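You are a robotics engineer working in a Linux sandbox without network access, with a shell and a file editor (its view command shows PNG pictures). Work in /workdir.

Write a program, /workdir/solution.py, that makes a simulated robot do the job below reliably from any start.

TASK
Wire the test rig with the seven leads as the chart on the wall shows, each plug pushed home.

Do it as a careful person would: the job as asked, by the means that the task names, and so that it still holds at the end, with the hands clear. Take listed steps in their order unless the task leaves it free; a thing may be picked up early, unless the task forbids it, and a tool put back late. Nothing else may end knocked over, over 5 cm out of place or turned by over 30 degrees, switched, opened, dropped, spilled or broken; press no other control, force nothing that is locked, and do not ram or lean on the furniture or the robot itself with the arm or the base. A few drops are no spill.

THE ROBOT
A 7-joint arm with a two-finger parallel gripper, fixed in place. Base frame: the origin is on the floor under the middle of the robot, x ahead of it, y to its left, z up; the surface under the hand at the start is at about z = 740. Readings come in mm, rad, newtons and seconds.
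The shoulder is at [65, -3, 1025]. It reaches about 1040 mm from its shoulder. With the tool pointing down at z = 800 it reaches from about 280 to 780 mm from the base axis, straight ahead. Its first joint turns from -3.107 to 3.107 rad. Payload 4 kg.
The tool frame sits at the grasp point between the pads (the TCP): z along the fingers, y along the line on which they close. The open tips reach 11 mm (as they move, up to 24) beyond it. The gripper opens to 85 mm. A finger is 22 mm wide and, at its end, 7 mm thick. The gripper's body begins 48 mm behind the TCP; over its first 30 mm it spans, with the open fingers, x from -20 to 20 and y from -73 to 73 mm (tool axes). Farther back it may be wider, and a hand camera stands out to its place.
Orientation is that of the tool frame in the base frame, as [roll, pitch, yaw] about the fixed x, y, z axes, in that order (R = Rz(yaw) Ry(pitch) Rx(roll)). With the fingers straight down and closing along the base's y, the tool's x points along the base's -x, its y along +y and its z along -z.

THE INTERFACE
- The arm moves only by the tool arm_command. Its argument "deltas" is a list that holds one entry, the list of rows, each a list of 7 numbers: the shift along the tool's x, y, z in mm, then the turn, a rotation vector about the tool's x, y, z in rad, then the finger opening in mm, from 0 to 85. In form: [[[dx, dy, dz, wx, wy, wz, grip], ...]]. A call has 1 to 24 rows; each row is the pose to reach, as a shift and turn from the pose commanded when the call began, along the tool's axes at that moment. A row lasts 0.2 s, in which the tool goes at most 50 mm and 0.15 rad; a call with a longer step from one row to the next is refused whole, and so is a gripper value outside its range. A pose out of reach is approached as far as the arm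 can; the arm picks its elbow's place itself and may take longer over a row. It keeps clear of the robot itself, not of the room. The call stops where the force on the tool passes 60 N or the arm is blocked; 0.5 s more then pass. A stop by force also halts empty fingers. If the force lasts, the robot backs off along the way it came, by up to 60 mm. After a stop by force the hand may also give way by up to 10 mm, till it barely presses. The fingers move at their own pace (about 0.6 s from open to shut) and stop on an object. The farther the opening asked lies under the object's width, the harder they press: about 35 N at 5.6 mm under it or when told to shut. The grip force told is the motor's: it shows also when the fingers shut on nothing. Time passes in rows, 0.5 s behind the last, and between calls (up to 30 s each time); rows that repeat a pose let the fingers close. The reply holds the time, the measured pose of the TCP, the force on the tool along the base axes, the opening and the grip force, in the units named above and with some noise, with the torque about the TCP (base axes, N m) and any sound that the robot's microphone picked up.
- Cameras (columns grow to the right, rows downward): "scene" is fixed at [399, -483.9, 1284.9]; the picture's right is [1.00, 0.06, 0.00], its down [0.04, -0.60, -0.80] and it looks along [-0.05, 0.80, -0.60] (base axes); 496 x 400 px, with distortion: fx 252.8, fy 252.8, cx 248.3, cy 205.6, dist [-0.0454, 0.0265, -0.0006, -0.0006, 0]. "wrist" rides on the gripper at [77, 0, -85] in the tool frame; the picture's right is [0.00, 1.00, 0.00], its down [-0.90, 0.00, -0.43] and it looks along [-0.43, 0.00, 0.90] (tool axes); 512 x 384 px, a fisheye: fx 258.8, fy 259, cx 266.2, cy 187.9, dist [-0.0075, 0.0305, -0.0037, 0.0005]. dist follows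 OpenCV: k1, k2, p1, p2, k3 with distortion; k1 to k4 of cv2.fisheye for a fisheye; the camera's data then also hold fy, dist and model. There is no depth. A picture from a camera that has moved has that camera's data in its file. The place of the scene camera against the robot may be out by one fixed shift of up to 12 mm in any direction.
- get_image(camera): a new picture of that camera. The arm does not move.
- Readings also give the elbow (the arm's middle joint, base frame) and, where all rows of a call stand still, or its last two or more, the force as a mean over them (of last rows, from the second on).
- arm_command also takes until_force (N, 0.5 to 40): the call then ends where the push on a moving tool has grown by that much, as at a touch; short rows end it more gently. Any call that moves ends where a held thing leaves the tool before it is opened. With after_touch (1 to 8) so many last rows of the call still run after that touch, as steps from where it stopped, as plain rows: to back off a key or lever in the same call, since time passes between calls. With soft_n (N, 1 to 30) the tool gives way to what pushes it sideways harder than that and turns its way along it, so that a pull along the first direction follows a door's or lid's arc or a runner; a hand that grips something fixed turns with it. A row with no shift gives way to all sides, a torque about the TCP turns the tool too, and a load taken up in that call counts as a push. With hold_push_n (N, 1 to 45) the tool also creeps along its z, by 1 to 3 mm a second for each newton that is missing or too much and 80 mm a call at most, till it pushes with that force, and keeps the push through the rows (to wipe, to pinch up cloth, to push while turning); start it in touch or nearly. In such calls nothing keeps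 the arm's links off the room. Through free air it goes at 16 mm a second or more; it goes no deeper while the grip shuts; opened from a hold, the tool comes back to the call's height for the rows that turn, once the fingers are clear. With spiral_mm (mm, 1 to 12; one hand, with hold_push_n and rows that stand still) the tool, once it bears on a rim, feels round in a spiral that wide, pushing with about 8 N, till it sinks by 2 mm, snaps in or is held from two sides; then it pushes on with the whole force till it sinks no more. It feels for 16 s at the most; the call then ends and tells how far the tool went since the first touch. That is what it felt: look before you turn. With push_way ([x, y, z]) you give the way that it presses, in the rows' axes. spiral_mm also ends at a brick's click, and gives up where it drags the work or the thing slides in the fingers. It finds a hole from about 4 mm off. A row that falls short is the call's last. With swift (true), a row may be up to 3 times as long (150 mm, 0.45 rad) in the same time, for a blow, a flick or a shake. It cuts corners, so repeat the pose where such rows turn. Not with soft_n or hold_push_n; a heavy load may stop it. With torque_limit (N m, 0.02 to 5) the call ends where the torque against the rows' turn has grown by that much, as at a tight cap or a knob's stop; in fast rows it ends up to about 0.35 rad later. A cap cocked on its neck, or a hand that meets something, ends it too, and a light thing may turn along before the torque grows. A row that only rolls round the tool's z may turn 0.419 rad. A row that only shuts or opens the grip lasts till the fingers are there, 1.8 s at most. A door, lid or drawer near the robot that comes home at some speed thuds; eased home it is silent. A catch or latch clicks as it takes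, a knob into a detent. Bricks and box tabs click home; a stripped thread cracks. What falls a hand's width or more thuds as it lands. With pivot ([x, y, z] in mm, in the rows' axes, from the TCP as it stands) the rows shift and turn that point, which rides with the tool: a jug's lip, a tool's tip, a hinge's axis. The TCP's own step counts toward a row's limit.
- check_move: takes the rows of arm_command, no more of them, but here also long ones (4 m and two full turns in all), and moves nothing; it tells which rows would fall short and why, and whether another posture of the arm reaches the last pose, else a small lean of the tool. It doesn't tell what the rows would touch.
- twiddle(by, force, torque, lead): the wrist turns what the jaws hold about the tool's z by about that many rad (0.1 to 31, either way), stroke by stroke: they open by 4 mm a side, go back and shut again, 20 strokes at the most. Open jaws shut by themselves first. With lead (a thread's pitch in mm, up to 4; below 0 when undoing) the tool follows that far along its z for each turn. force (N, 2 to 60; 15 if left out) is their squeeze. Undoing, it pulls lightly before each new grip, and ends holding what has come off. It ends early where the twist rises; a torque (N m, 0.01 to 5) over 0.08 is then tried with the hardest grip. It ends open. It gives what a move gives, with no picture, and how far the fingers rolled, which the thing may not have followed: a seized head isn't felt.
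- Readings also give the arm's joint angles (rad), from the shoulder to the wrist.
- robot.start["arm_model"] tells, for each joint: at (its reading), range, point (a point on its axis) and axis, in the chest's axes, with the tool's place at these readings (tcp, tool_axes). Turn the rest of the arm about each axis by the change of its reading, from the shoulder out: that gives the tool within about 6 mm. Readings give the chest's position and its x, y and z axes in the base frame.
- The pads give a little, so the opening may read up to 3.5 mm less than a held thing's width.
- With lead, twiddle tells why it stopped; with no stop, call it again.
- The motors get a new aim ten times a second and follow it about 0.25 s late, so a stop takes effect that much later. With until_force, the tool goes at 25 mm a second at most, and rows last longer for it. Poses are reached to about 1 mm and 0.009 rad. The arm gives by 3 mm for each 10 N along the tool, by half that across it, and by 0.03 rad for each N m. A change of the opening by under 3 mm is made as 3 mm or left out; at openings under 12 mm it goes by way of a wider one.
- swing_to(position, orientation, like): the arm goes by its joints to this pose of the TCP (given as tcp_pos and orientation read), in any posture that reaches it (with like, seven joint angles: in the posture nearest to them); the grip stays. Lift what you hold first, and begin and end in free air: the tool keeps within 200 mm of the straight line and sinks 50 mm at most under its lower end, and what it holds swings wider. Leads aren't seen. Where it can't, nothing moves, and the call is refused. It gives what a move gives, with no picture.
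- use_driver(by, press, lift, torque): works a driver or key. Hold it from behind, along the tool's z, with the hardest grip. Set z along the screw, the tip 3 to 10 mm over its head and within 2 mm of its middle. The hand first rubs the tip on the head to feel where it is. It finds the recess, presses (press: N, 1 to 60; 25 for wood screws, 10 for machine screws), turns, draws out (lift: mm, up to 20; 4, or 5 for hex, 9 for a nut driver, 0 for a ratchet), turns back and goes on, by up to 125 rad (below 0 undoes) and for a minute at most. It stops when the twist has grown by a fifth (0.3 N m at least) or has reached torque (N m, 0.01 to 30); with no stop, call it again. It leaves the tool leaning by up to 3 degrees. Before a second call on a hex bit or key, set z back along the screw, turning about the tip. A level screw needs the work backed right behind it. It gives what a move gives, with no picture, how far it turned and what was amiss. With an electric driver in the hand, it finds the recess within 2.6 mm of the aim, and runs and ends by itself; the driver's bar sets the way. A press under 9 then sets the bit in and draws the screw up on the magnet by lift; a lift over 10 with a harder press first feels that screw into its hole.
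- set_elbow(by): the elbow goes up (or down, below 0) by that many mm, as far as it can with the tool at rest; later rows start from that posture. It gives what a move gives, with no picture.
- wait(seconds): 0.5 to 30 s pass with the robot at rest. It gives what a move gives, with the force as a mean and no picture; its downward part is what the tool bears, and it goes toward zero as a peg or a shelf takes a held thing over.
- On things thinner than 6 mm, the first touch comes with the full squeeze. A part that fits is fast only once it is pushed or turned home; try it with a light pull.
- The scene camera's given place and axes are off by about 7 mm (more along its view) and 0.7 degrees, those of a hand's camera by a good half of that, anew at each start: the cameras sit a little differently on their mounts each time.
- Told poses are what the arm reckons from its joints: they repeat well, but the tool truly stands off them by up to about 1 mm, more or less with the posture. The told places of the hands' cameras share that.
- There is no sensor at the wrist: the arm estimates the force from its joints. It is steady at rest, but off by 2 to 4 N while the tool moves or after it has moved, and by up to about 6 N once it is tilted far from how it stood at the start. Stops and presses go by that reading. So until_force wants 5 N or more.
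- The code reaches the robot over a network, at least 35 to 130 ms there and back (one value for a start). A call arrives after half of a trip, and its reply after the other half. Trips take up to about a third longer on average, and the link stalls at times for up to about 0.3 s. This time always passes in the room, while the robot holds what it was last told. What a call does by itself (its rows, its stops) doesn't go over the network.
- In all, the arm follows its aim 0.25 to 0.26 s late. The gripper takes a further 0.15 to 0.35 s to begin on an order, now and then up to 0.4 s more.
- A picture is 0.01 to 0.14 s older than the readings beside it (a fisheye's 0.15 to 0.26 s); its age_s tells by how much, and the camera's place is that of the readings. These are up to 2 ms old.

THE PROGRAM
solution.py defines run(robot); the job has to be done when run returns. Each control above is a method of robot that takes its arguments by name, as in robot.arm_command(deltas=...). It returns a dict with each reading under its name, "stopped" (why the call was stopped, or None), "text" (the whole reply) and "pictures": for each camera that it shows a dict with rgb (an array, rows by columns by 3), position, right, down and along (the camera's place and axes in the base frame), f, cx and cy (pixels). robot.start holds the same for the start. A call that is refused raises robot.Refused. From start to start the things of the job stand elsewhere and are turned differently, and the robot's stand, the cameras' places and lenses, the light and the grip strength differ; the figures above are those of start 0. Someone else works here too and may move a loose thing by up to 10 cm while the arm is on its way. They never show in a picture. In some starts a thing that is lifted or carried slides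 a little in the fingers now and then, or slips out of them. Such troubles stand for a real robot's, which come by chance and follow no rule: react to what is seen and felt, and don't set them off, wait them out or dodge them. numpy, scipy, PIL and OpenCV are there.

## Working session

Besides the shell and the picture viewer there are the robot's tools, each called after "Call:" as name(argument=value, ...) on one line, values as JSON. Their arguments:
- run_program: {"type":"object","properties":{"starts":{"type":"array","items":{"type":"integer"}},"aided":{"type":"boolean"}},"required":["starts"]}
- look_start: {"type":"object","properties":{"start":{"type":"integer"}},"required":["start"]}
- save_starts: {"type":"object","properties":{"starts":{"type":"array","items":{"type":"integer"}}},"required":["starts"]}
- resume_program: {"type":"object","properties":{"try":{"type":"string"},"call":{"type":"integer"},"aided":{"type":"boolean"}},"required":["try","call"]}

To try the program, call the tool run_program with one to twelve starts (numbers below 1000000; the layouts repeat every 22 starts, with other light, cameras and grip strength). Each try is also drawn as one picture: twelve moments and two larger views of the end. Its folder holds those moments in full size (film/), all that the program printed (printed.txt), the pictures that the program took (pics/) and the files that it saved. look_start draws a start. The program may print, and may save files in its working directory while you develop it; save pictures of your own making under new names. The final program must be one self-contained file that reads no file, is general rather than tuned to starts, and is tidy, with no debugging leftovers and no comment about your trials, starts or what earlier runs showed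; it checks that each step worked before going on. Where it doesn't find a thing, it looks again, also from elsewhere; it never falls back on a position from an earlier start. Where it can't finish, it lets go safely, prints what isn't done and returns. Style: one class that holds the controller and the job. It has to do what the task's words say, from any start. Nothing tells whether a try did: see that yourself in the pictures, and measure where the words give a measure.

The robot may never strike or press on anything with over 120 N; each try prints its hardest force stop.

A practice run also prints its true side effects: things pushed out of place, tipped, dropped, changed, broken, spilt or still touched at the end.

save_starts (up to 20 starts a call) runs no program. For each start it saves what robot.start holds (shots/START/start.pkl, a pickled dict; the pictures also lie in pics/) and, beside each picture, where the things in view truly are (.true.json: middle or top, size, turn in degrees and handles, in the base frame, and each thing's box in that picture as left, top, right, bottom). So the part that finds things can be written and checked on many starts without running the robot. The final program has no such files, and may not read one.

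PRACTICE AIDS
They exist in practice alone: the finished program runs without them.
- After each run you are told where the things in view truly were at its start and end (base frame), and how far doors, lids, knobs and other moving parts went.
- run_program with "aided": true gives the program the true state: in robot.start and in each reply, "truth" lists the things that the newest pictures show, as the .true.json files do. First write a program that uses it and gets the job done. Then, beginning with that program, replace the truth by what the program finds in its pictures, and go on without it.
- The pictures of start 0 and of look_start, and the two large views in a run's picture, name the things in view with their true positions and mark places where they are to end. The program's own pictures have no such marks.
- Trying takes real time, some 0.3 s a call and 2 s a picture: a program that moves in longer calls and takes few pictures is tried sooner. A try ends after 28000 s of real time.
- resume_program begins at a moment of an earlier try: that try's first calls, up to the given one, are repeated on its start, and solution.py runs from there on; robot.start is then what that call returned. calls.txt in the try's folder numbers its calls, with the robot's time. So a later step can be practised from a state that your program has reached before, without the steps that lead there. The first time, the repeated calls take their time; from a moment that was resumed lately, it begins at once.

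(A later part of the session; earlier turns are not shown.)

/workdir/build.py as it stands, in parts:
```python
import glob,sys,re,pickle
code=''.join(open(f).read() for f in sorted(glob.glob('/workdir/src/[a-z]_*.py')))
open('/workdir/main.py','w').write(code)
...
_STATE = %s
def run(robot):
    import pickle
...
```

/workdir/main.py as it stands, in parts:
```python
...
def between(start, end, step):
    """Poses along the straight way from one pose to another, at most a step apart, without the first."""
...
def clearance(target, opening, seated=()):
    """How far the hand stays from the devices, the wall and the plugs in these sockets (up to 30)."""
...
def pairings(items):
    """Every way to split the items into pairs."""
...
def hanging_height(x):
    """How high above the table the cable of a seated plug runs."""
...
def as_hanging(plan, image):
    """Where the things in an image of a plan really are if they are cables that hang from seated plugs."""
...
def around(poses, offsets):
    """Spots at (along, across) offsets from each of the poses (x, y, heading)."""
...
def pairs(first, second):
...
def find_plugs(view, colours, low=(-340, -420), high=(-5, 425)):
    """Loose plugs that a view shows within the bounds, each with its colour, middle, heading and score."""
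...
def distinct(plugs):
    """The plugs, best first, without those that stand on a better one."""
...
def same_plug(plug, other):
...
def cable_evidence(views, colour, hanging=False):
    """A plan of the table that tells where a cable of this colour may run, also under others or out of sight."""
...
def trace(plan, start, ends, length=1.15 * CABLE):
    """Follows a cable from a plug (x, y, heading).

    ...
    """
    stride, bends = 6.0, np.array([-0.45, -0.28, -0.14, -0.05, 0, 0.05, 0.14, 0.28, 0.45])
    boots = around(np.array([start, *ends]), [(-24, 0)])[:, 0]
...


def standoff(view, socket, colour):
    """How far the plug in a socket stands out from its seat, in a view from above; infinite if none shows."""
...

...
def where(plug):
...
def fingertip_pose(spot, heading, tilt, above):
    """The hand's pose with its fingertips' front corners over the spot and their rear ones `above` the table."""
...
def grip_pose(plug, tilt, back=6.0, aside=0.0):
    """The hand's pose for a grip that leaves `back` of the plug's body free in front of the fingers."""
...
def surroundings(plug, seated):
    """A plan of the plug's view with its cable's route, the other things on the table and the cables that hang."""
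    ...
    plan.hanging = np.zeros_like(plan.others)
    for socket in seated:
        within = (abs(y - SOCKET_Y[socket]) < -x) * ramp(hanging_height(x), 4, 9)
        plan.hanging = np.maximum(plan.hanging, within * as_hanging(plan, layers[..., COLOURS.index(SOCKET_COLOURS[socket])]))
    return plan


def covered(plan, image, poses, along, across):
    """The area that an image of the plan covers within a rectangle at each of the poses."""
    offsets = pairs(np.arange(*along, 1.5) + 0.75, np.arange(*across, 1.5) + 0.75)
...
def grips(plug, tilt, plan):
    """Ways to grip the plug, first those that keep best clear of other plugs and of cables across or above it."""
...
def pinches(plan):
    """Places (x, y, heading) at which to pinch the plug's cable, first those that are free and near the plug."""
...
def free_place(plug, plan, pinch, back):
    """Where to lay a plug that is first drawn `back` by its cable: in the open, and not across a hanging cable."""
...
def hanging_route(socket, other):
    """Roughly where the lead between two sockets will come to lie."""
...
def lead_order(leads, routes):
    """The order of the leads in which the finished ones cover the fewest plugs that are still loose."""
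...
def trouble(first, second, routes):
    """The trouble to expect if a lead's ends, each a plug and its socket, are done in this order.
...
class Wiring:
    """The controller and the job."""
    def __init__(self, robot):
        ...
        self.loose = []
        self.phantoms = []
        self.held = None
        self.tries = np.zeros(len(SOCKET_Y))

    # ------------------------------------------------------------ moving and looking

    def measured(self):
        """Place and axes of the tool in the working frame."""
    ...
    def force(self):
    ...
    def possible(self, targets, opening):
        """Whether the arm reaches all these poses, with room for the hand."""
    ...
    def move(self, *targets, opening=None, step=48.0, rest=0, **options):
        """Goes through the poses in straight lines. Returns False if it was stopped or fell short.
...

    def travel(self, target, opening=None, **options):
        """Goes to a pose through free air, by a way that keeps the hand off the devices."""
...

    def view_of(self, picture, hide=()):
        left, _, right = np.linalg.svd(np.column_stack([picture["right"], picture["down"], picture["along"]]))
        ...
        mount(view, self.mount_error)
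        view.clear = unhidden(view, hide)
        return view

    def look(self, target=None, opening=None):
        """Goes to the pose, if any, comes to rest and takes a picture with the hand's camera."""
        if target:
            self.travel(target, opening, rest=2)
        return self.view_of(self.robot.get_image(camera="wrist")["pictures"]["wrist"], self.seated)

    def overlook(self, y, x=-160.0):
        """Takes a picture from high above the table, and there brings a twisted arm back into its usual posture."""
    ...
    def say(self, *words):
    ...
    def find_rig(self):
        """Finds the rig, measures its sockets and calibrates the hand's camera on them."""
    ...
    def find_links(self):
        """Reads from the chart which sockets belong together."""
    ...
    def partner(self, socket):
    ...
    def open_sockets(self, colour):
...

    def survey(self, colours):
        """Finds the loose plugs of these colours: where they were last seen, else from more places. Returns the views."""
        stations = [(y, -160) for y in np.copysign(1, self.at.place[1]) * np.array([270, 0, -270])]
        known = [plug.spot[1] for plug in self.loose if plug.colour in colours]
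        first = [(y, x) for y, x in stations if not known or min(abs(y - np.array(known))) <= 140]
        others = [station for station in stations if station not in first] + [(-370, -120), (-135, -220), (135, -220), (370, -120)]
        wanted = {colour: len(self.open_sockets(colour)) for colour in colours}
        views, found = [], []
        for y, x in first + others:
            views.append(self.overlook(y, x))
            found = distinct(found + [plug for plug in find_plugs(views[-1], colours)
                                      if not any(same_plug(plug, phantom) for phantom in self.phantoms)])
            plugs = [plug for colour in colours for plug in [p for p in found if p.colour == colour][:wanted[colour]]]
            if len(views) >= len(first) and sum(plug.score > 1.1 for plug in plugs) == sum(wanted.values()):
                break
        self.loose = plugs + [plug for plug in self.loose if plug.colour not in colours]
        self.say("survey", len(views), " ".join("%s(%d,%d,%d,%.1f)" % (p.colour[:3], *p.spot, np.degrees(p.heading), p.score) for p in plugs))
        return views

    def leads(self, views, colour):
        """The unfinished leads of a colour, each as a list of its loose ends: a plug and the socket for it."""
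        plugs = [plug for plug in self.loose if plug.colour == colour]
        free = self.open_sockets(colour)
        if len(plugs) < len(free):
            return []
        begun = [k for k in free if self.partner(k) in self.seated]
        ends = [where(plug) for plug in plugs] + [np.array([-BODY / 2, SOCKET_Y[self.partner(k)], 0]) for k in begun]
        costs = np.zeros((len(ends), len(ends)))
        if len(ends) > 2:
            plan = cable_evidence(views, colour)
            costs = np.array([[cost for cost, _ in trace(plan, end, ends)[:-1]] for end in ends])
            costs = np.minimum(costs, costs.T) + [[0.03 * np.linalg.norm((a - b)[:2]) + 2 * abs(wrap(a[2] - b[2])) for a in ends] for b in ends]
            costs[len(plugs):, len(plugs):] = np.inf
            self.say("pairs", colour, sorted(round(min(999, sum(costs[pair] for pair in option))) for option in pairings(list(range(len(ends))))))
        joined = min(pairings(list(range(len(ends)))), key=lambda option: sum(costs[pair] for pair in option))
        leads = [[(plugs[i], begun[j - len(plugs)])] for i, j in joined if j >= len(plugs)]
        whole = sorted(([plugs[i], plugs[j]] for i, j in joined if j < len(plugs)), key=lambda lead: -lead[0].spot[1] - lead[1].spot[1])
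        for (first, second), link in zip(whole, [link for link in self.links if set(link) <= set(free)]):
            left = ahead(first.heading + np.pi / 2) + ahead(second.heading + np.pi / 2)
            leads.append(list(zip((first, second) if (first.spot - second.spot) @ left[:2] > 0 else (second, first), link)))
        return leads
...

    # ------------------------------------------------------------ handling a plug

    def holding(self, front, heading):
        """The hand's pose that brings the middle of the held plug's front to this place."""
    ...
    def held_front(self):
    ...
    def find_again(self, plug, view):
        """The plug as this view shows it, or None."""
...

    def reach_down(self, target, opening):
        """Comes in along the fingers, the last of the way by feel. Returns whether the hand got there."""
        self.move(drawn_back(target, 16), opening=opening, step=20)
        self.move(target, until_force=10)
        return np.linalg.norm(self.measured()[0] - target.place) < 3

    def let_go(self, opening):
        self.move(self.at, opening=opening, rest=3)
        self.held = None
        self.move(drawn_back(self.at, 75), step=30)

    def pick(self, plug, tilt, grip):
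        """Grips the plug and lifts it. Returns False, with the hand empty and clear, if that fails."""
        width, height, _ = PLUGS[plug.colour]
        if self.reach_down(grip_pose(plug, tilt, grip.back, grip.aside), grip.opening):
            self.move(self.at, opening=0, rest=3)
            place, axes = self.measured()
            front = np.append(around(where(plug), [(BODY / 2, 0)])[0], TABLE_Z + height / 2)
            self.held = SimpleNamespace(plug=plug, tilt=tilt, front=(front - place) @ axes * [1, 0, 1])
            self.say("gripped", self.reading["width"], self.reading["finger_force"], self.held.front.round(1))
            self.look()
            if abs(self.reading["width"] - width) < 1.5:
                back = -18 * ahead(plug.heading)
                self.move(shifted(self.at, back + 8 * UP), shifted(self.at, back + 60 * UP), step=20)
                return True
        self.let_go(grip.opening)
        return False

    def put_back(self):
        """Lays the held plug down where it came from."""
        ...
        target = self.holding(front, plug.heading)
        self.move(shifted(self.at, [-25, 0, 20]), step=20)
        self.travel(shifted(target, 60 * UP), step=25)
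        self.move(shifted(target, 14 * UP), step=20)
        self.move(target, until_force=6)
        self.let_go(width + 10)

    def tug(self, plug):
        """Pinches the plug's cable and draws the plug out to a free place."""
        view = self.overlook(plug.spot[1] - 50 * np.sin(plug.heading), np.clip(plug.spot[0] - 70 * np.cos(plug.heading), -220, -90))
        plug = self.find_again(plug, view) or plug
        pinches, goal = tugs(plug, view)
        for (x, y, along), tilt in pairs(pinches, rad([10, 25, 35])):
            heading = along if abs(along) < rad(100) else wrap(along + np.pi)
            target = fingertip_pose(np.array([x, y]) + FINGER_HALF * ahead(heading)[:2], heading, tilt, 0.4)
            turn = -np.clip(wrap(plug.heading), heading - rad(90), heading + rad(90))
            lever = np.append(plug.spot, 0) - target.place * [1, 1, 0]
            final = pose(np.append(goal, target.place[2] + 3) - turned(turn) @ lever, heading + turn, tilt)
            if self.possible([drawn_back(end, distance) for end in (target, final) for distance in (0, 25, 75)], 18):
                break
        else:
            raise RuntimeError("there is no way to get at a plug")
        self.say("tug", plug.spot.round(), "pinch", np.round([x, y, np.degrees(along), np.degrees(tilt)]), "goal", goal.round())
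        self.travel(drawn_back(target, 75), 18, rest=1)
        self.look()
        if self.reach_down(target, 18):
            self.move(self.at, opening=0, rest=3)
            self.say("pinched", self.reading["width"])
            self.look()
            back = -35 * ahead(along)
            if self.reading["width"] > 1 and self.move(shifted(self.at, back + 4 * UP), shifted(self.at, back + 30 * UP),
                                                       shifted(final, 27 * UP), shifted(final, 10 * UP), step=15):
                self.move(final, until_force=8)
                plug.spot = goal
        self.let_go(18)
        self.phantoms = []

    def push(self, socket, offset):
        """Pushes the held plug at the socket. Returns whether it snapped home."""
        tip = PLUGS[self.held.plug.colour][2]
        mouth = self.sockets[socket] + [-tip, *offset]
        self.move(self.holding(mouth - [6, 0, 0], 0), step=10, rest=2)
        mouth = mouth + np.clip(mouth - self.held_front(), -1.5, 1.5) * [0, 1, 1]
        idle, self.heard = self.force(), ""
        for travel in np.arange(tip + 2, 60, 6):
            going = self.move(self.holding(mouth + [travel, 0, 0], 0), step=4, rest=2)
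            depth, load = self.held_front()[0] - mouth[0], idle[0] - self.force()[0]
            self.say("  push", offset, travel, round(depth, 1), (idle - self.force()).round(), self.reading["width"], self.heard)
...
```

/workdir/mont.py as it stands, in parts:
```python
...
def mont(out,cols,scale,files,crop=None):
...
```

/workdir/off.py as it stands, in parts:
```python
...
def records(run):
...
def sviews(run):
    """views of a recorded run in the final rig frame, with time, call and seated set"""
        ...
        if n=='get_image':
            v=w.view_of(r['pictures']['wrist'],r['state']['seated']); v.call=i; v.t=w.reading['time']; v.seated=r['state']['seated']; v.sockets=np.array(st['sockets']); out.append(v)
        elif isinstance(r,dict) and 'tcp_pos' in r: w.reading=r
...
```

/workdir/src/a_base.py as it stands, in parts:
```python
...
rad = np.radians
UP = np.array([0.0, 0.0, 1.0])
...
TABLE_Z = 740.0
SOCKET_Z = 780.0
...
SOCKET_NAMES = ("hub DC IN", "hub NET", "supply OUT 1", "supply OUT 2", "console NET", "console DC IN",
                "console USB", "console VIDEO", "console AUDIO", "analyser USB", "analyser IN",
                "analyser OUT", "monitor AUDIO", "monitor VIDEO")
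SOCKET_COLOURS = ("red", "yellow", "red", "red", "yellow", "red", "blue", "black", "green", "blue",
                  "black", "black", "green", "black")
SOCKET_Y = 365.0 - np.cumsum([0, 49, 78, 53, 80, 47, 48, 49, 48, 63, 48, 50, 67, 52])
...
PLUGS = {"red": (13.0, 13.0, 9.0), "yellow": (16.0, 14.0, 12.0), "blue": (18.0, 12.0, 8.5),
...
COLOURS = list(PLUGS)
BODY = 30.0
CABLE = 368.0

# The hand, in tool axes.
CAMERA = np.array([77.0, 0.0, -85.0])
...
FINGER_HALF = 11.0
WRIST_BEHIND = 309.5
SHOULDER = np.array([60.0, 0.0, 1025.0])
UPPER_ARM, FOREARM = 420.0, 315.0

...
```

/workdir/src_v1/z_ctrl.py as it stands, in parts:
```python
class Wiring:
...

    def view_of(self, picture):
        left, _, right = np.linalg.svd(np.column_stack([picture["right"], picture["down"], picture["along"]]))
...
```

View /workdir/v/a.png

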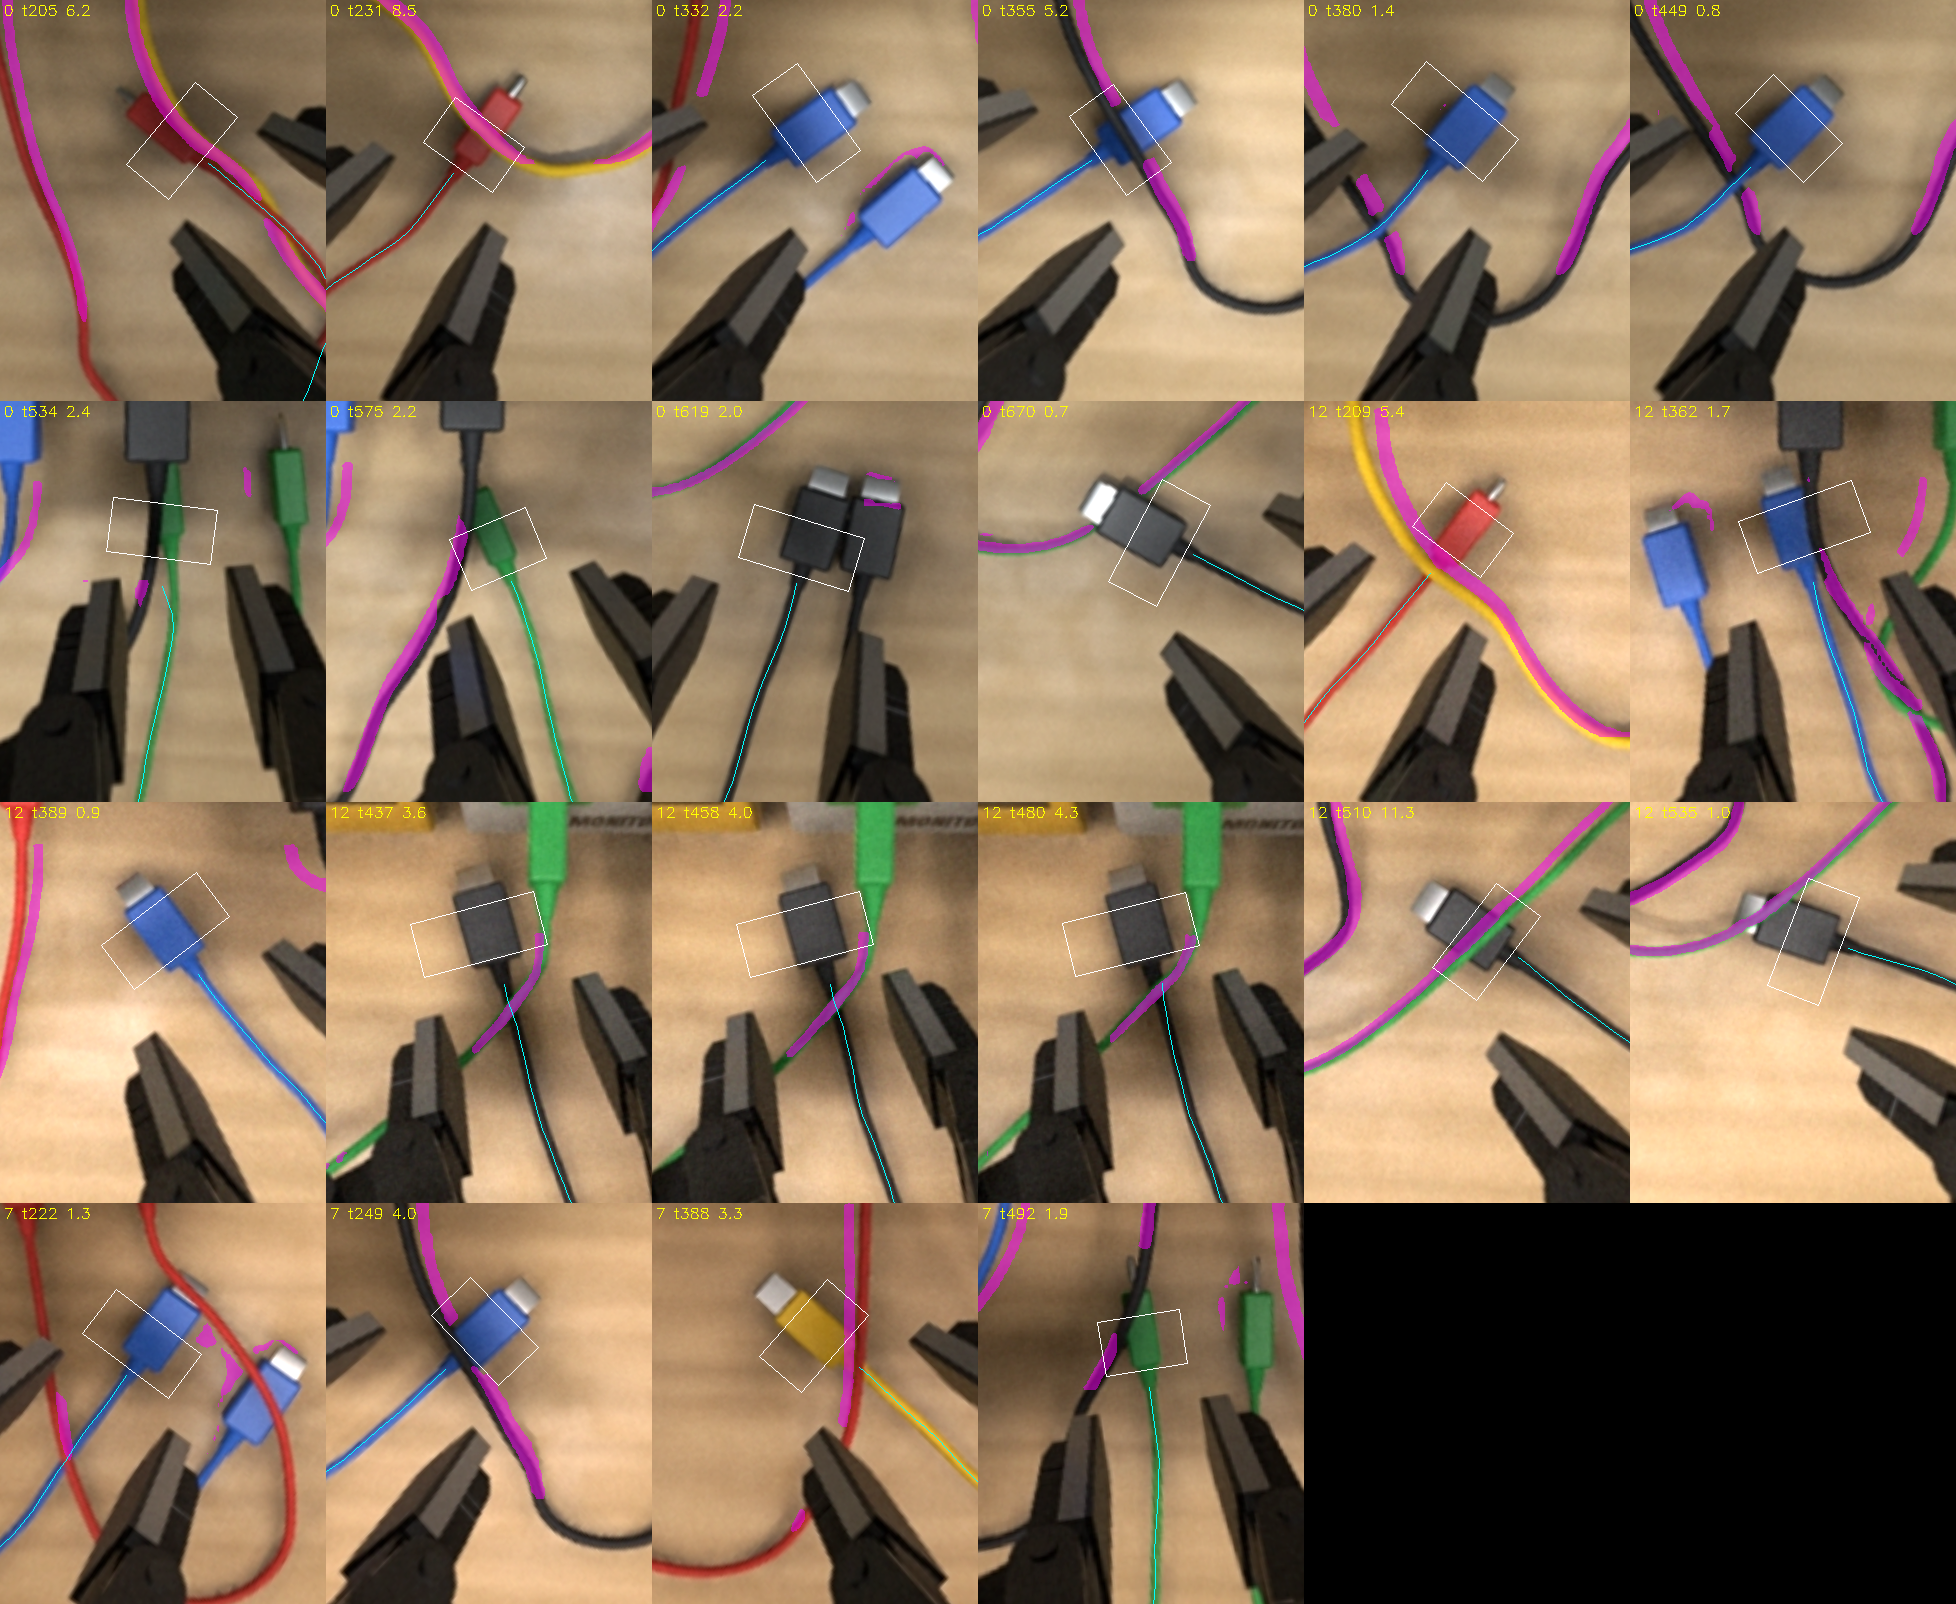

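```bash
cd /workdir && cat > ed.py <<'EOF'
def sub(path, old, new):
    s=open(path).read()
    assert s.count(old)==1,(path,old,s.count(old))
    open(path,'w').write(s.replace(old,new))
def span(path, first, last, new):
    s=open(path).read(); i=s.index(first); j=s.index(last,i+1) if last else len(s)
    open(path,'w').write(s[:i]+new+s[j:])
A,B,C,D,E,Z=['/workdir/src/'+n+'.py' for n in ('a_base','b_rig','c_chart','d_plugs','e_plan','z_ctrl')]
EOF
python3 - <<'EOF'
from ed import *
span(E,'    for socket in seated:\n        within','def covered','''    for socket in seated:
        aside = abs(y - SOCKET_Y[socket])
        cables = ramp(as_hanging(plan, layers[..., COLOURS.index(SOCKET_COLOURS[socket])]), 0.5, 0.9)
        plan.hanging = np.max([plan.hanging, cables * (aside < -x) * ramp(hanging_height(x), 4, 9), (aside < 2.5) & (x > -58)], axis=0)
    return plan


''')
sub(Z,'''        self.phantoms = []
        self.held = None
        self.tries = np.zeros(len(SOCKET_Y))
''','''        self.phantoms = []
        self.expected = {}
        self.held = None
        self.tries = np.zeros(len(SOCKET_Y))
        self.balked = set()
''')
sub(Z,'''    def look(self, target=None, opening=None):
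        """Goes to the pose, if any, comes to rest and takes a picture with the hand's camera."""
        if target:
            self.travel(target, opening, rest=2)
        return self.view_of(self.robot.get_image(camera="wrist")["pictures"]["wrist"], self.seated)
''','''    def look(self, target=None, opening=None):
        """Goes to the pose, if any, comes to rest and takes a picture with the hand's camera."""
        if target:
            self.travel(target, opening, rest=2)
        return self.view_of(self.robot.get_image(camera="wrist")["pictures"]["wrist"])
''')
sub(Z,'def view_of(self, picture, hide=()):','def view_of(self, picture):')
sub(Z,'unhidden(view, hide)','unhidden(view, self.seated)')
span(Z,'    def survey(self','    # ------------------------------------------------------------ handling a plug','''    def survey(self, colours):
        """Finds the loose plugs of these colours: where they were last seen, else from more places.

        Returns the views, and whether they show more loose plugs than there should be.
        """
        stations = [(y, -160) for y in np.copysign(1, self.at.place[1]) * np.array([270, 0, -270])]
        known = [plug.spot[1] for plug in self.loose if plug.colour in colours]
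        first = [(y, x) for y, x in stations if not known or min(abs(y - np.array(known))) <= 140]
        others = [station for station in stations if station not in first] + [(-370, -120), (-135, -220), (135, -220), (370, -120)]
        wanted = {colour: len(self.open_sockets(colour)) for colour in colours}
        views, found = [], []
        for y, x in first + others:
            views.append(self.overlook(y, x))
            found = distinct(found + [plug for plug in find_plugs(views[-1], colours)
                                      if not any(same_plug(plug, phantom) for phantom in self.phantoms)])
            plugs = [plug for colour in colours for plug in [p for p in found if p.colour == colour][:wanted[colour]]]
            if len(views) >= len(first) and sum(plug.score > 1.05 for plug in plugs) == sum(wanted.values()):
                break
        self.loose = plugs + [plug for plug in self.loose if plug.colour not in colours]
        self.say("survey", len(views), " ".join("%s(%d,%d,%d,%.1f)" % (p.colour[:3], *p.spot, np.degrees(p.heading), p.score) for p in plugs))
        return views, sum(plug.score > 1.15 for plug in found) > sum(plug.score > 1.15 for plug in plugs)

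    def ends(self, colour):
        """The loose plugs of a colour, the sockets that wait for a begun lead, and where all those leads' ends are."""
        plugs = [plug for plug in self.loose if plug.colour == colour]
        begun = [k for k in self.open_sockets(colour) if self.partner(k) in self.seated]
        return plugs, begun, [where(plug) for plug in plugs] + [np.array([-BODY / 2, SOCKET_Y[self.partner(k)], 0]) for k in begun]

    def leads(self, views, colour):
        """The unfinished leads of a colour, each as a list of its loose ends: a plug and the socket for it.

        Which ends belong together is told by their cables, and by where the plugs lay before.
        """
        plugs, begun, ends = self.ends(colour)
        free = self.open_sockets(colour)
        if len(plugs) < len(free):
            return []
        costs = np.zeros((len(ends), len(ends)))
        if len(ends) > 2:
            plan = cable_evidence(views, colour, bool(begun))
            costs = np.array([[cost for cost, _ in trace(plan, end, ends)[:-1]] for end in ends])
            costs = np.minimum(costs, costs.T) + [[0.03 * np.linalg.norm((a - b)[:2]) + 2 * abs(wrap(a[2] - b[2])) for a in ends] for b in ends]
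        options = []
        for joined in pairings(list(range(len(ends)))):
            if any(i >= len(plugs) for i, _ in joined):
                continue
            leads = [[(plugs[i], begun[j - len(plugs)])] for i, j in joined if j >= len(plugs)]
            whole = sorted(([plugs[i], plugs[j]] for i, j in joined if j < len(plugs)), key=lambda lead: -lead[0].spot[1] - lead[1].spot[1])
            for (first, second), link in zip(whole, [link for link in self.links if set(link) <= set(free)]):
                left = ahead(first.heading + np.pi / 2) + ahead(second.heading + np.pi / 2)
                leads.append(list(zip((first, second) if (first.spot - second.spot) @ left[:2] > 0 else (second, first), link)))
            strayed = sum(min(np.linalg.norm(plug.spot - self.expected.get(socket, plug.spot)), 100) for lead in leads for plug, socket in lead)
            options.append((sum(costs[pair] for pair in joined) + 0.15 * strayed, leads))
        self.say("pairs", colour, sorted(round(min(999, cost)) for cost, _ in options))
        leads = min(options, key=lambda option: option[0])[1]
        self.expected.update((socket, plug.spot) for lead in leads for plug, socket in lead)
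        return leads

    def hidden_plug(self, views, colour):
        """Where a plug that no view shows should be, going by the cable that leads to no other end; or None."""
        ends = self.ends(colour)[2]
        plan = cable_evidence(views, colour, True)
        traces = [trace(plan, end, ends[:k] + ends[k + 1:]) for k, end in enumerate(ends)]
        if not traces:
            return None
        route = max(traces, key=lambda found: min((cost for cost, _ in found[:-1]), default=0))[-1][1][:int(CABLE / STRIDE)]
        heading = np.arctan2(*(route[-1] - route[-3])[::-1])
        return SimpleNamespace(colour=colour, spot=route[-1] + 24 * ahead(heading)[:2], heading=heading, score=0.0)

    def next_end(self):
        """The plug and socket to do next. A begun lead is finished first, unless it keeps giving trouble."""
        free = [k for k in range(len(SOCKET_Y)) if k not in self.seated]
        begun = [k for k in free if self.partner(k) in self.seated and self.tries[k] < 6]
        colours = [colour for colour in COLOURS if any(SOCKET_COLOURS[k] == colour for k in begun or free)]
        views, surplus = self.survey(colours)
        if surplus and not self.inspect():
            return self.next_end()
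        leads = [lead for colour in colours for lead in self.leads(views, colour)]
        if not leads:
            self.tries[begun] += 2
            self.phantoms = []
            guess = self.hidden_plug(views, colours[0])
            if guess:
                self.tug(guess)
            raise RuntimeError(f"a {colours[0]} plug was not found")
        rank = [(max(self.tries[socket] // 6 for _, socket in lead), len(lead)) for lead in leads]
        leads = [lead for lead, own in zip(leads, rank) if own == min(rank)]
        lead = leads[lead_order(leads, [hanging_route(lead[0][1], self.partner(lead[0][1])) for lead in leads])[0]]
        finished = [hanging_route(*link) for link in self.links if set(link) <= self.seated]
        if len(lead) == 2 and trouble(*lead[::-1], finished) + self.tries[lead[1][1]] / 4 < trouble(*lead, finished) + self.tries[lead[0][1]] / 4:
            return lead[1]
        return lead[0]

''')
span(Z,'    def reach_down','    def let_go','''    def reach_down(self, target, opening):
        """Comes in along the fingers, by feel. Returns whether the hand got there."""
        self.move(drawn_back(target, 55), opening=opening, step=20)
        self.move(target, until_force=8)
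        return self.measured()[0][2] < target.place[2] + 2.5

    def pinch(self):
        """Shuts the fingers and returns the width of what they hold."""
        self.move(self.at, opening=0, rest=3)
        return self.reading["width"]

''')
span(Z,'    def pick(self','    def put_back','''    def pick(self, plug, tilt, grip):
        """Grips the plug and lifts it. Returns False, with the hand empty and clear, if that fails."""
        width, height, _ = PLUGS[plug.colour]
        if self.reach_down(grip_pose(plug, tilt, grip.back, grip.aside), grip.opening) and abs(self.pinch() - width) < 1.5:
            place, axes = self.measured()
            front = np.append(around(where(plug), [(BODY / 2, 0)])[0], TABLE_Z + height / 2)
            self.held = SimpleNamespace(plug=plug, tilt=tilt, front=(front - place) @ axes * [1, 0, 1])
            self.say("gripped", self.reading["width"], self.reading["finger_force"], self.held.front.round(1))
            back = -18 * ahead(plug.heading)
            self.move(shifted(self.at, back + 8 * UP), shifted(self.at, back + 60 * UP), step=20)
            return True
        self.say("missed", self.reading["width"])
        self.look()  # DEV
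        self.let_go(grip.opening)
        return False

''')
span(Z,'    def tug(self','def run(robot)','''    def tug(self, plug):
        """Pinches the plug's cable and draws the plug out to a free place."""
        self.phantoms = []
        behind = plug.spot - 60 * ahead(plug.heading)[:2]
        plug.view = self.overlook(np.clip(behind[1], -370, 370), np.clip(behind[0], -220, -90))
        if plug.score:
            plug = self.find_again(plug, plug.view)
        if not plug:
            return
        plan = surroundings(plug, self.seated)
        for (*spot, along), tilt in pairs(pinches(plan), rad([5, 20, 35])):
            heading = along if abs(along) < rad(100) else wrap(along + np.pi)
            target = fingertip_pose(spot + FINGER_HALF * ahead(heading)[:2], heading, tilt, 1.3)
            back = -35 * ahead(along)
            goal = free_place(plug, plan, np.array(spot), back[:2])
            turn = np.clip(np.clip(plug.heading, -0.8, 0.8) - plug.heading, -rad(90) - heading, rad(90) - heading)
            lever = np.append(plug.spot, 0) - target.place * [1, 1, 0]
            final = pose(np.append(goal, target.place[2] + 3) - turned(turn) @ lever, heading + turn, tilt)
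            if self.possible([drawn_back(end, distance) for end in (target, final) for distance in (0, 25, 75)], 18):
                break
        else:
            raise RuntimeError(f"there is no way to get at a {plug.colour} plug")
        self.say("tug", plug.spot.round(), "pinch", np.round([*spot, np.degrees(along), np.degrees(tilt)]), "goal", goal.round())
        self.travel(drawn_back(target, 75), 18, rest=1)
        self.look()  # DEV
        if self.reach_down(target, 18) and 1 < self.pinch() < 9:
            self.say("pinched", self.reading["width"])
            self.move(shifted(self.at, back + 4 * UP), shifted(self.at, back + 20 * UP), shifted(final, 17 * UP), until_force=10)
            self.move(shifted(self.at, (final.place[2] - self.at.place[2]) * UP), until_force=8)
        self.let_go(18)

    def push(self, socket, offset):
        """Pushes the held plug at the socket, harder step by step. Returns whether it snapped home.

        The wrist sags under the load, so the aim rises with it and gives way to what is felt from the side.
        """
        tip = PLUGS[self.held.plug.colour][2]
        mouth = self.sockets[socket] + [-tip, *offset]
        self.move(self.holding(mouth - [6, 0, 0], 0), step=10, rest=2)
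        mouth = mouth + np.clip(mouth - self.held_front(), -1.5, 1.5) * [0, 1, 1]
        idle, self.heard = self.force(), ""
        depth, give = 0.0, np.zeros(3)
        for travel in np.arange(tip - 2, tip + 30, 4):
            snapped = "snap" in self.heard
            rise = SAG * max(0, travel - max(depth, tip - 4.5))
            going = self.move(self.holding(mouth + give + [travel, 0, rise], 0), step=4, rest=2)
            depth, load = self.held_front()[0] - mouth[0], idle - self.force()
            give -= load * [0, 0.2, 0.15]
            self.say("  push", offset, travel, round(depth, 1), load.round(), self.reading["width"], self.heard)
            if snapped or not going or load[0] > 45 or depth > tip + 6 or (load[0] > 21 and (depth < tip - 6.5 or "snap" in self.heard)):
                break
        if "snap" in self.heard:
            self.move(self.holding(mouth + [min(depth, tip), 0, 0], 0), step=8)
            return True
        self.move(self.holding(mouth - [6, 0, 0], 0), step=10)
        return False

    def plug_in(self, socket):
        """Carries the held plug to its socket and pushes it home; lays it back if it won't go in."""
        width, _, tip = PLUGS[self.held.plug.colour]
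        self.travel(self.holding(self.sockets[socket] + [-tip - 25, 0, 20], 0), step=25, rest=2)
        self.look()  # DEV
        for offset in ((0, 0), (0, -3), (0, 3), (3, 0), (-3, 0), (0, -6), (0, 6)):
            if self.reading["width"] < width - 2:
                raise RuntimeError("a plug slipped out of the fingers")
            if self.push(socket, offset):
                self.seated.add(socket)
                self.loose = [other for other in self.loose if not same_plug(other, self.held.plug)]
                self.phantoms = []
                self.let_go(width + 10)
                self.check(self.look(), [socket])
                return
        self.balked ^= {socket}
        self.put_back()

    def homes(self, socket):
        """The poses, from upright to flat, in which the hand has room to hold a plug that is home in this socket."""
        plug = SimpleNamespace(spot=self.sockets[socket, :2] - [BODY / 2, 0], heading=0.0)
        homes = [shifted(grip_pose(plug, tilt), (SOCKET_Z - TABLE_Z - 6) * UP) for tilt in rad([15, 25, 35, 45])]
        opening = PLUGS[SOCKET_COLOURS[socket]][0] + 10
        return [home for home in homes if self.possible([shifted(home, [2, 0, 0]), drawn_back(home, 75)], opening)]

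    def grip_for(self, plug, tilt):
        """The best grip at this tilt for which the hand has room, or None."""
        for grip in grips(plug, tilt, surroundings(plug, self.seated)):
            target = grip_pose(plug, tilt, grip.back, grip.aside)
            lifted = shifted(target, 30 * UP - 18 * ahead(plug.heading))
            if self.possible([target, drawn_back(target, 15), drawn_back(target, 30), drawn_back(target, 70), lifted], grip.opening):
                return grip
        return None

    def serve(self, plug, socket):
        """Brings a plug to its socket, or else draws it to where it is easier to take."""
        opening = PLUGS[plug.colour][0] + 14
        tilts = sorted((home.tilt for home in self.homes(socket)), key=lambda tilt: abs(tilt - rad(34) * (socket in self.balked)))
        tilt = next((tilt for tilt in tilts
                     if self.possible([drawn_back(grip_pose(plug, tilt), 70)], opening) and self.grip_for(plug, tilt)), None)
        self.say("== socket", socket, plug.colour, "tilt", tilt and round(np.degrees(tilt)))
        if tilt:
            seen = self.find_again(plug, self.look(drawn_back(grip_pose(plug, tilt), 70), opening))
            if not seen:
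                self.say("not there")
                self.phantoms.append(plug)
                return
            plug, grip = seen, self.grip_for(seen, tilt)
            self.say("plug", plug.spot.round(1), round(np.degrees(plug.heading)), grip and [round(float(v), 2) for v in vars(grip).values()])
            if grip and grip.blocked < 1.2 + self.tries[socket] and self.pick(plug, tilt, grip):
                self.plug_in(socket)
                return
        self.tug(plug)

    # ------------------------------------------------------------ checking the work

    def press(self, socket, out):
        """Feels for a plug that stands `out` from its socket and presses it home. Returns whether it was there."""
        width, _, tip = PLUGS[SOCKET_COLOURS[socket]]
        target = shifted(self.homes(socket)[0], [-np.clip(out, 0, tip) if np.isfinite(out) else 0, 0, 0])
        self.travel(drawn_back(target, 75), width + 14, rest=1)
        there = self.reach_down(target, width + 14) and abs(self.pinch() - width) < 1.5
        if there:
            self.move(shifted(self.at, (tip + 25) * np.array([1, 0, SAG])), until_force=22)
        self.let_go(width + 10)
        return there

    def check(self, view, sockets):
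        """Sees from above that these plugs are home. Presses those that stand out and strikes off those that are gone."""
        for socket in sockets:
            out = standoff(view, self.sockets[socket], SOCKET_COLOURS[socket])
            self.say("out", socket, round(out, 1))
            for _ in range(2):
                if abs(out) < 2:
                    break
                if not self.press(socket, out):
                    self.seated.discard(socket)
                    break
                out = standoff(self.look(), self.sockets[socket], SOCKET_COLOURS[socket])
                self.say("pressed", socket, round(out, 1))

    def inspect(self):
        """Checks all plugs that were seated. Returns whether they still are."""
        before = sorted(self.seated)
        stations = np.copysign(1, self.at.place[1]) * steps(320, -320, -128) - 15
        for y in stations:
            sockets = [socket for socket in before if stations[abs(stations - SOCKET_Y[socket]).argmin()] == y]
            if sockets:
                self.check(self.look(camera_pose([-35, y, 990], 0, rad(20)), 40), sockets)
        return len(self.seated) == len(before)

    # ------------------------------------------------------------ the job

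    def recover(self):
        """After something went wrong: lets go and draws the hand up and away."""
        if self.at.place[2] < 930:
            self.let_go(np.clip(self.reading["width"] + 10, 20, 85))
        self.move(shifted(self.at, [min(0, -150 - self.at.place[0]), 0, max(0, 980 - self.at.place[2])]), step=30)

    def wire(self):
        """Seats plug after plug, until all are found home or the patience is used up."""
        for _ in range(60):
            try:
                if len(self.seated) < len(SOCKET_Y):
                    plug, socket = self.next_end()
                    try:
                        self.serve(plug, socket)
                    finally:
                        self.tries[socket] += 1
                elif self.inspect():
                    break
            except (RuntimeError, self.robot.Refused) as error:
                print(f"Setback: {error}")
                self.recover()
        self.recover()

    def work(self):
        try:
            self.find_rig()
            self.find_links()
            self.wire()
            for y in np.copysign(1, self.at.place[1]) * np.array([270, 0, -270]):  # DEV
                self.overlook(y)  # DEV
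        except (RuntimeError, self.robot.Refused) as error:
            print(f"Stopped: {error}")
        undone = [name for socket, name in enumerate(SOCKET_NAMES) if socket not in self.seated]
        print(f"Not plugged in: {', '.join(undone)}" if undone else "All seven leads are plugged in.")


''')
sub(A,'WRIST_BEHIND = 309.5\n','WRIST_BEHIND = 309.5\nSAG = 0.35\n')
sub(A,'CABLE = 368.0\n','CABLE = 368.0\nSTRIDE = 6.0\n')
s=open(D).read()
s=s.replace('stride, bends = 6.0, np.array(','bends = np.array(').replace('stride','STRIDE'); open(D,'w').write(s)
sub('off.py',"v=w.view_of(r['pictures']['wrist'],r['state']['seated'])","w.seated=set(r['state']['seated']); v=w.view_of(r['pictures']['wrist'])")
EOF
python3 build.py && python3 t22.py 011_start0 011_start12 011_start7 | awk '$13+0>0.5 {print $1,$2,$3,$7,$13}' | tr '\n' ';'; python3 t21.py 011_start7
```

```text
011_start0 205 red 1.54, 5.58,;011_start0 231 red 3.31, 7.82,;011_start0 355 blue 2.59, 3.92,;011_start0 534 green 2.28, 3.01,;011_start0 575 green 0.25, 1.85,;011_start0 619 black 2.31, 2.01,;011_start12 209 red 0.03, 4.69,;011_start12 362 blue 0.16, 1.72,;011_start12 437 black 0.16, 5.06,;011_start12 458 black 0.16, 5.78,;011_start12 480 black 0.16, 6.36,;011_start12 510 black 5.79, 10.27,;011_start12 535 black 0.07, 0.56,;011_start7 249 blue 1.04, 2.92,;011_start7 388 yellow 0.12, 2.76,;011_start7 492 green 0.23, 1.44,;011_start7 [ 0.4 -0.2 -0.1 -0.1 -0.  -0.1  0.3 -0.1  0.1 -0.   0.   0.   0.  -0.1]
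[ -37. -310.  993.] {10: 0.4, 11: 0.4, 12: 1.1, 13: -0.3}
[ -37. -160.  993.] {7: 0.2, 8: 0.4, 9: -0.1, 10: -0.3, 11: -0.3}
[-36. -10. 994.] {4: 0.1, 5: -0.1, 6: 0.6, 7: 0.5, 8: -0.3}
[-36. 140. 994.] {2: 0.7, 3: 0.4, 4: 0.5, 5: -0.0}
[-37. 289. 994.] {0: 0.7, 1: 0.9, 2: 1.2, 3: 0.8}
1:inf 2:inf 3:inf 0:inf 1:inf 2:*0.2 8:inf 9:inf 10:inf 9:inf 10:inf 11:inf 6:inf 7:inf 8:inf 9:inf 6:inf 7:inf 8:inf 4:inf 5:inf 6:*0.7 3:inf 4:inf 5:*0.1 1:inf 2:*-0.4 3:*0.0 12:inf 13:inf 10:*-0.2 11:inf 12:inf 10:*0.2 11:inf 12:inf
```

```bash
cd /workdir && python3 - <<'EOF'
from ed import *
sub(Z,"0, rad(20)), 40), sockets)","0, rad(20))), sockets)")
span(Z,'    def travel(self','    def view_of','''    def route(self, target, opening=0):
        """Poses that lead to a pose through free air, by a way that keeps the hand off the devices."""
        back = [[shifted(end, [min(0, x - end.place[0]), 0, 0]) for end in (self.at, target)] for x in (-110, -170)]
        over = [shifted(end, max(0, 960 - end.place[2]) * UP) for end in (self.at, target)]
        for stops in ([], *back, over):
            points = [point for start, end in zip((self.at, *stops), (*stops, target)) for point in between(start, end, 20)]
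            gaps = [clearance(point, max(self.opening, opening)) for point in (self.at, *points)]
            if min(gaps) >= min(12, gaps[0] - 0.5, gaps[-1] - 0.5):
                break
        return [*stops, target]

    def travel(self, target, opening=None, **options):
        if not self.move(*self.route(target, opening or 0), opening=opening, **options):
            raise RuntimeError(self.reading["stopped"] or "a pose was out of reach")

''')
span(Z,'        self.move(shifted(self.at, [-25, 0, 20]), step=20)','    def tug','''        self.move(shifted(self.at, [-25, 0, 20]), step=20)
        self.move(*self.route(shifted(target, 60 * UP)), step=25)
        self.move(target, until_force=6)
        self.let_go(width + 10)

''')
span(Z,'    def recover','    def wire','''    def recover(self):
        """Lays down what the hand holds, if anything, and draws it up and away."""
        if self.held and self.reading["width"] > 8:
            self.put_back()
        elif self.at.place[2] < 930:
            self.let_go(np.clip(self.reading["width"] + 10, 20, 85))
        self.held = None
        self.move(shifted(self.at, [min(0, -150 - self.at.place[0]), 0, max(0, 980 - self.at.place[2])]), step=30)

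''')
EOF
python3 build.py && python3 -m pyflakes main.py 2>/dev/null; python3 - <<'EOF'
import sys; sys.path.insert(0,'/workdir')
from t11 import *
# offline exercise of the controller's planning code on recorded views
run='runs/011_start0'; log=records(run); V=sviews(run); st=[r['state'] for n,kw,r in log if isinstance(r,dict) and 'state' in r][-1]
w=Wiring(SimpleNamespace(start=log[0][2])); w.origin,w.frame,w.sockets,w.links=np.array(st['origin']),np.array(st['frame']),np.array(st['sockets']),st['links']
print([[round(np.degrees(h.tilt)) for h in w.homes(k)] for k in range(14)])
vs=[v for v in V if 295<v.t<303]; w.seated=set(vs[0].seated); print([v.t for v in vs], w.seated)
w.loose=distinct([p for v in vs for p in find_plugs(v,['black'])])[:3]
print([[(p.spot.round(),k) for p,k in lead] for lead in w.leads(vs,'black')])
for k in range(3):
    keep=w.loose; w.loose=[p for i,p in enumerate(keep) if i!=k]; g=w.hidden_plug(vs,'black'); print(keep[k].spot.round(),g.spot.round(),round(g.heading,1)); w.loose=keep
ims=[]
for t,col in ((212,'red'),(235,'red'),(359,'blue'),(538,'green'),(623,'black')):
    v=min([v for v in V if v.place[2]>1060],key=lambda v:abs(v.t-t))
    for p in find_plugs(v,[col])[:1]:
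        t0=time.time(); plan=surroundings(p,v.seated); q=pinches(plan)[0]; goal=free_place(p,plan,q[:2],-35*ahead(q[2])[:2]); print(time.time()-t0)
        im=draw(v,[p],1.0)
        c=around(q,[(11,16),(11,-16),(-11,-16),(-11,16)]); cv2.polylines(im,[np.stack([480-c[:,1],20-c[:,0]],1).astype(np.int32)],True,(255,0,255),1)
        cv2.circle(im,(int(480-goal[1]),int(20-goal[0])),15,(255,255,0),1); c=int(np.clip(480-p.spot[1],190,730)); ims.append(im[:300,c-190:c+190])
mont('v/a.png',5,1,ims)
EOF
```

```text
[[15, 25, 35, 45], [15, 25, 35, 45], [15, 25, 35, 45], [15, 25, 35, 45], [15, 25, 35, 45], [15, 25, 35, 45], [15, 25, 35, 45], [15, 25, 35, 45], [15, 25, 35, 45], [15, 25, 35, 45], [15, 25, 35, 45], [15, 25, 35, 45], [35, 45], [35, 45]]
[299.7, 302.2] {0, 1, 2, 3, 4, 5, 10}
0 pairs black [25, 76, 82]
[[(array([-62., -84.]), 7)], [(array([-181., -274.]), 11), (array([-199., -319.]), 13)]]
[-62. -84.] [-105. -117.] -2.7
[-181. -274.] [-188. -321.] -2.0
[-199. -319.] [-105. -117.] -2.7
0.18765950202941895
0.17904877662658691
0.22649908065795898
0.2265336513519287
0.25652074813842773
```

View /workdir/v/a.png

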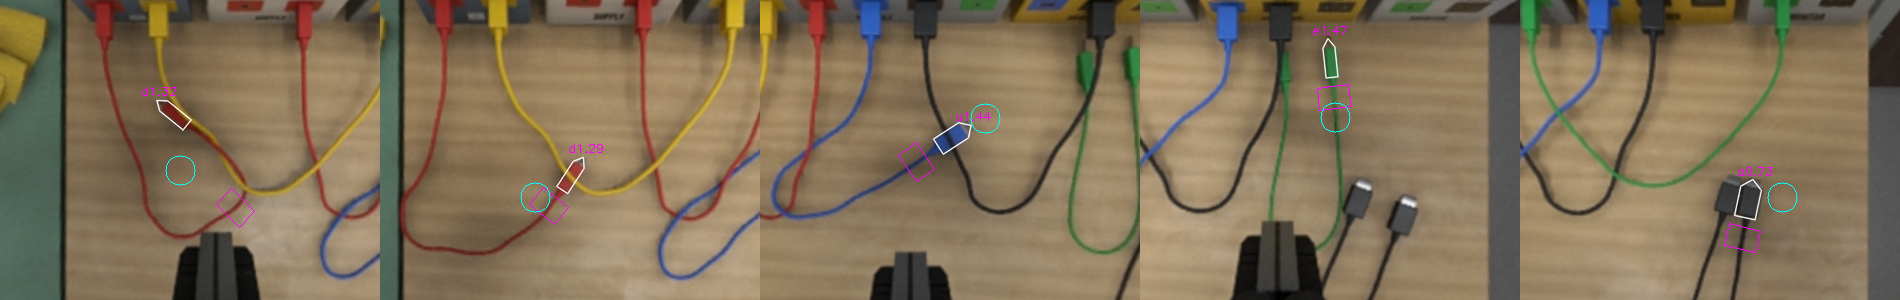

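```bash
cd /workdir && python3 - <<'EOF'
from ed import *
span(Z,'        costs = np.zeros((len(ends), len(ends)))','        options = []','''        costs = join_costs(cable_evidence(views, colour, bool(begun)), ends) if len(ends) > 2 else np.zeros((2, 2))
''')
span(Z,'''        plan = cable_evidence(views, colour, True)''','        heading = np.arctan2(*(route','''        if not ends:
            return None
        plan = cable_evidence(views, colour, True)
        route = trace(plan, ends[join_costs(plan, ends).min(1).argmax()], [], 0.8 * CABLE)[-1][1]
''')
sub(D,'def standoff','''def join_costs(plan, ends):
    """How poorly each two of these plugs (x, y, heading) suit as the ends of one lead."""
    costs = np.array([[cost for cost, _ in trace(plan, end, ends)[:-1]] for end in ends])
    np.fill_diagonal(costs, np.inf)
    return np.minimum(costs, costs.T) + [[0.03 * np.linalg.norm((a - b)[:2]) + 2 * abs(wrap(a[2] - b[2])) for a in ends] for b in ends]


def standoff''')
EOF
python3 build.py
```

```text
(no output)
```

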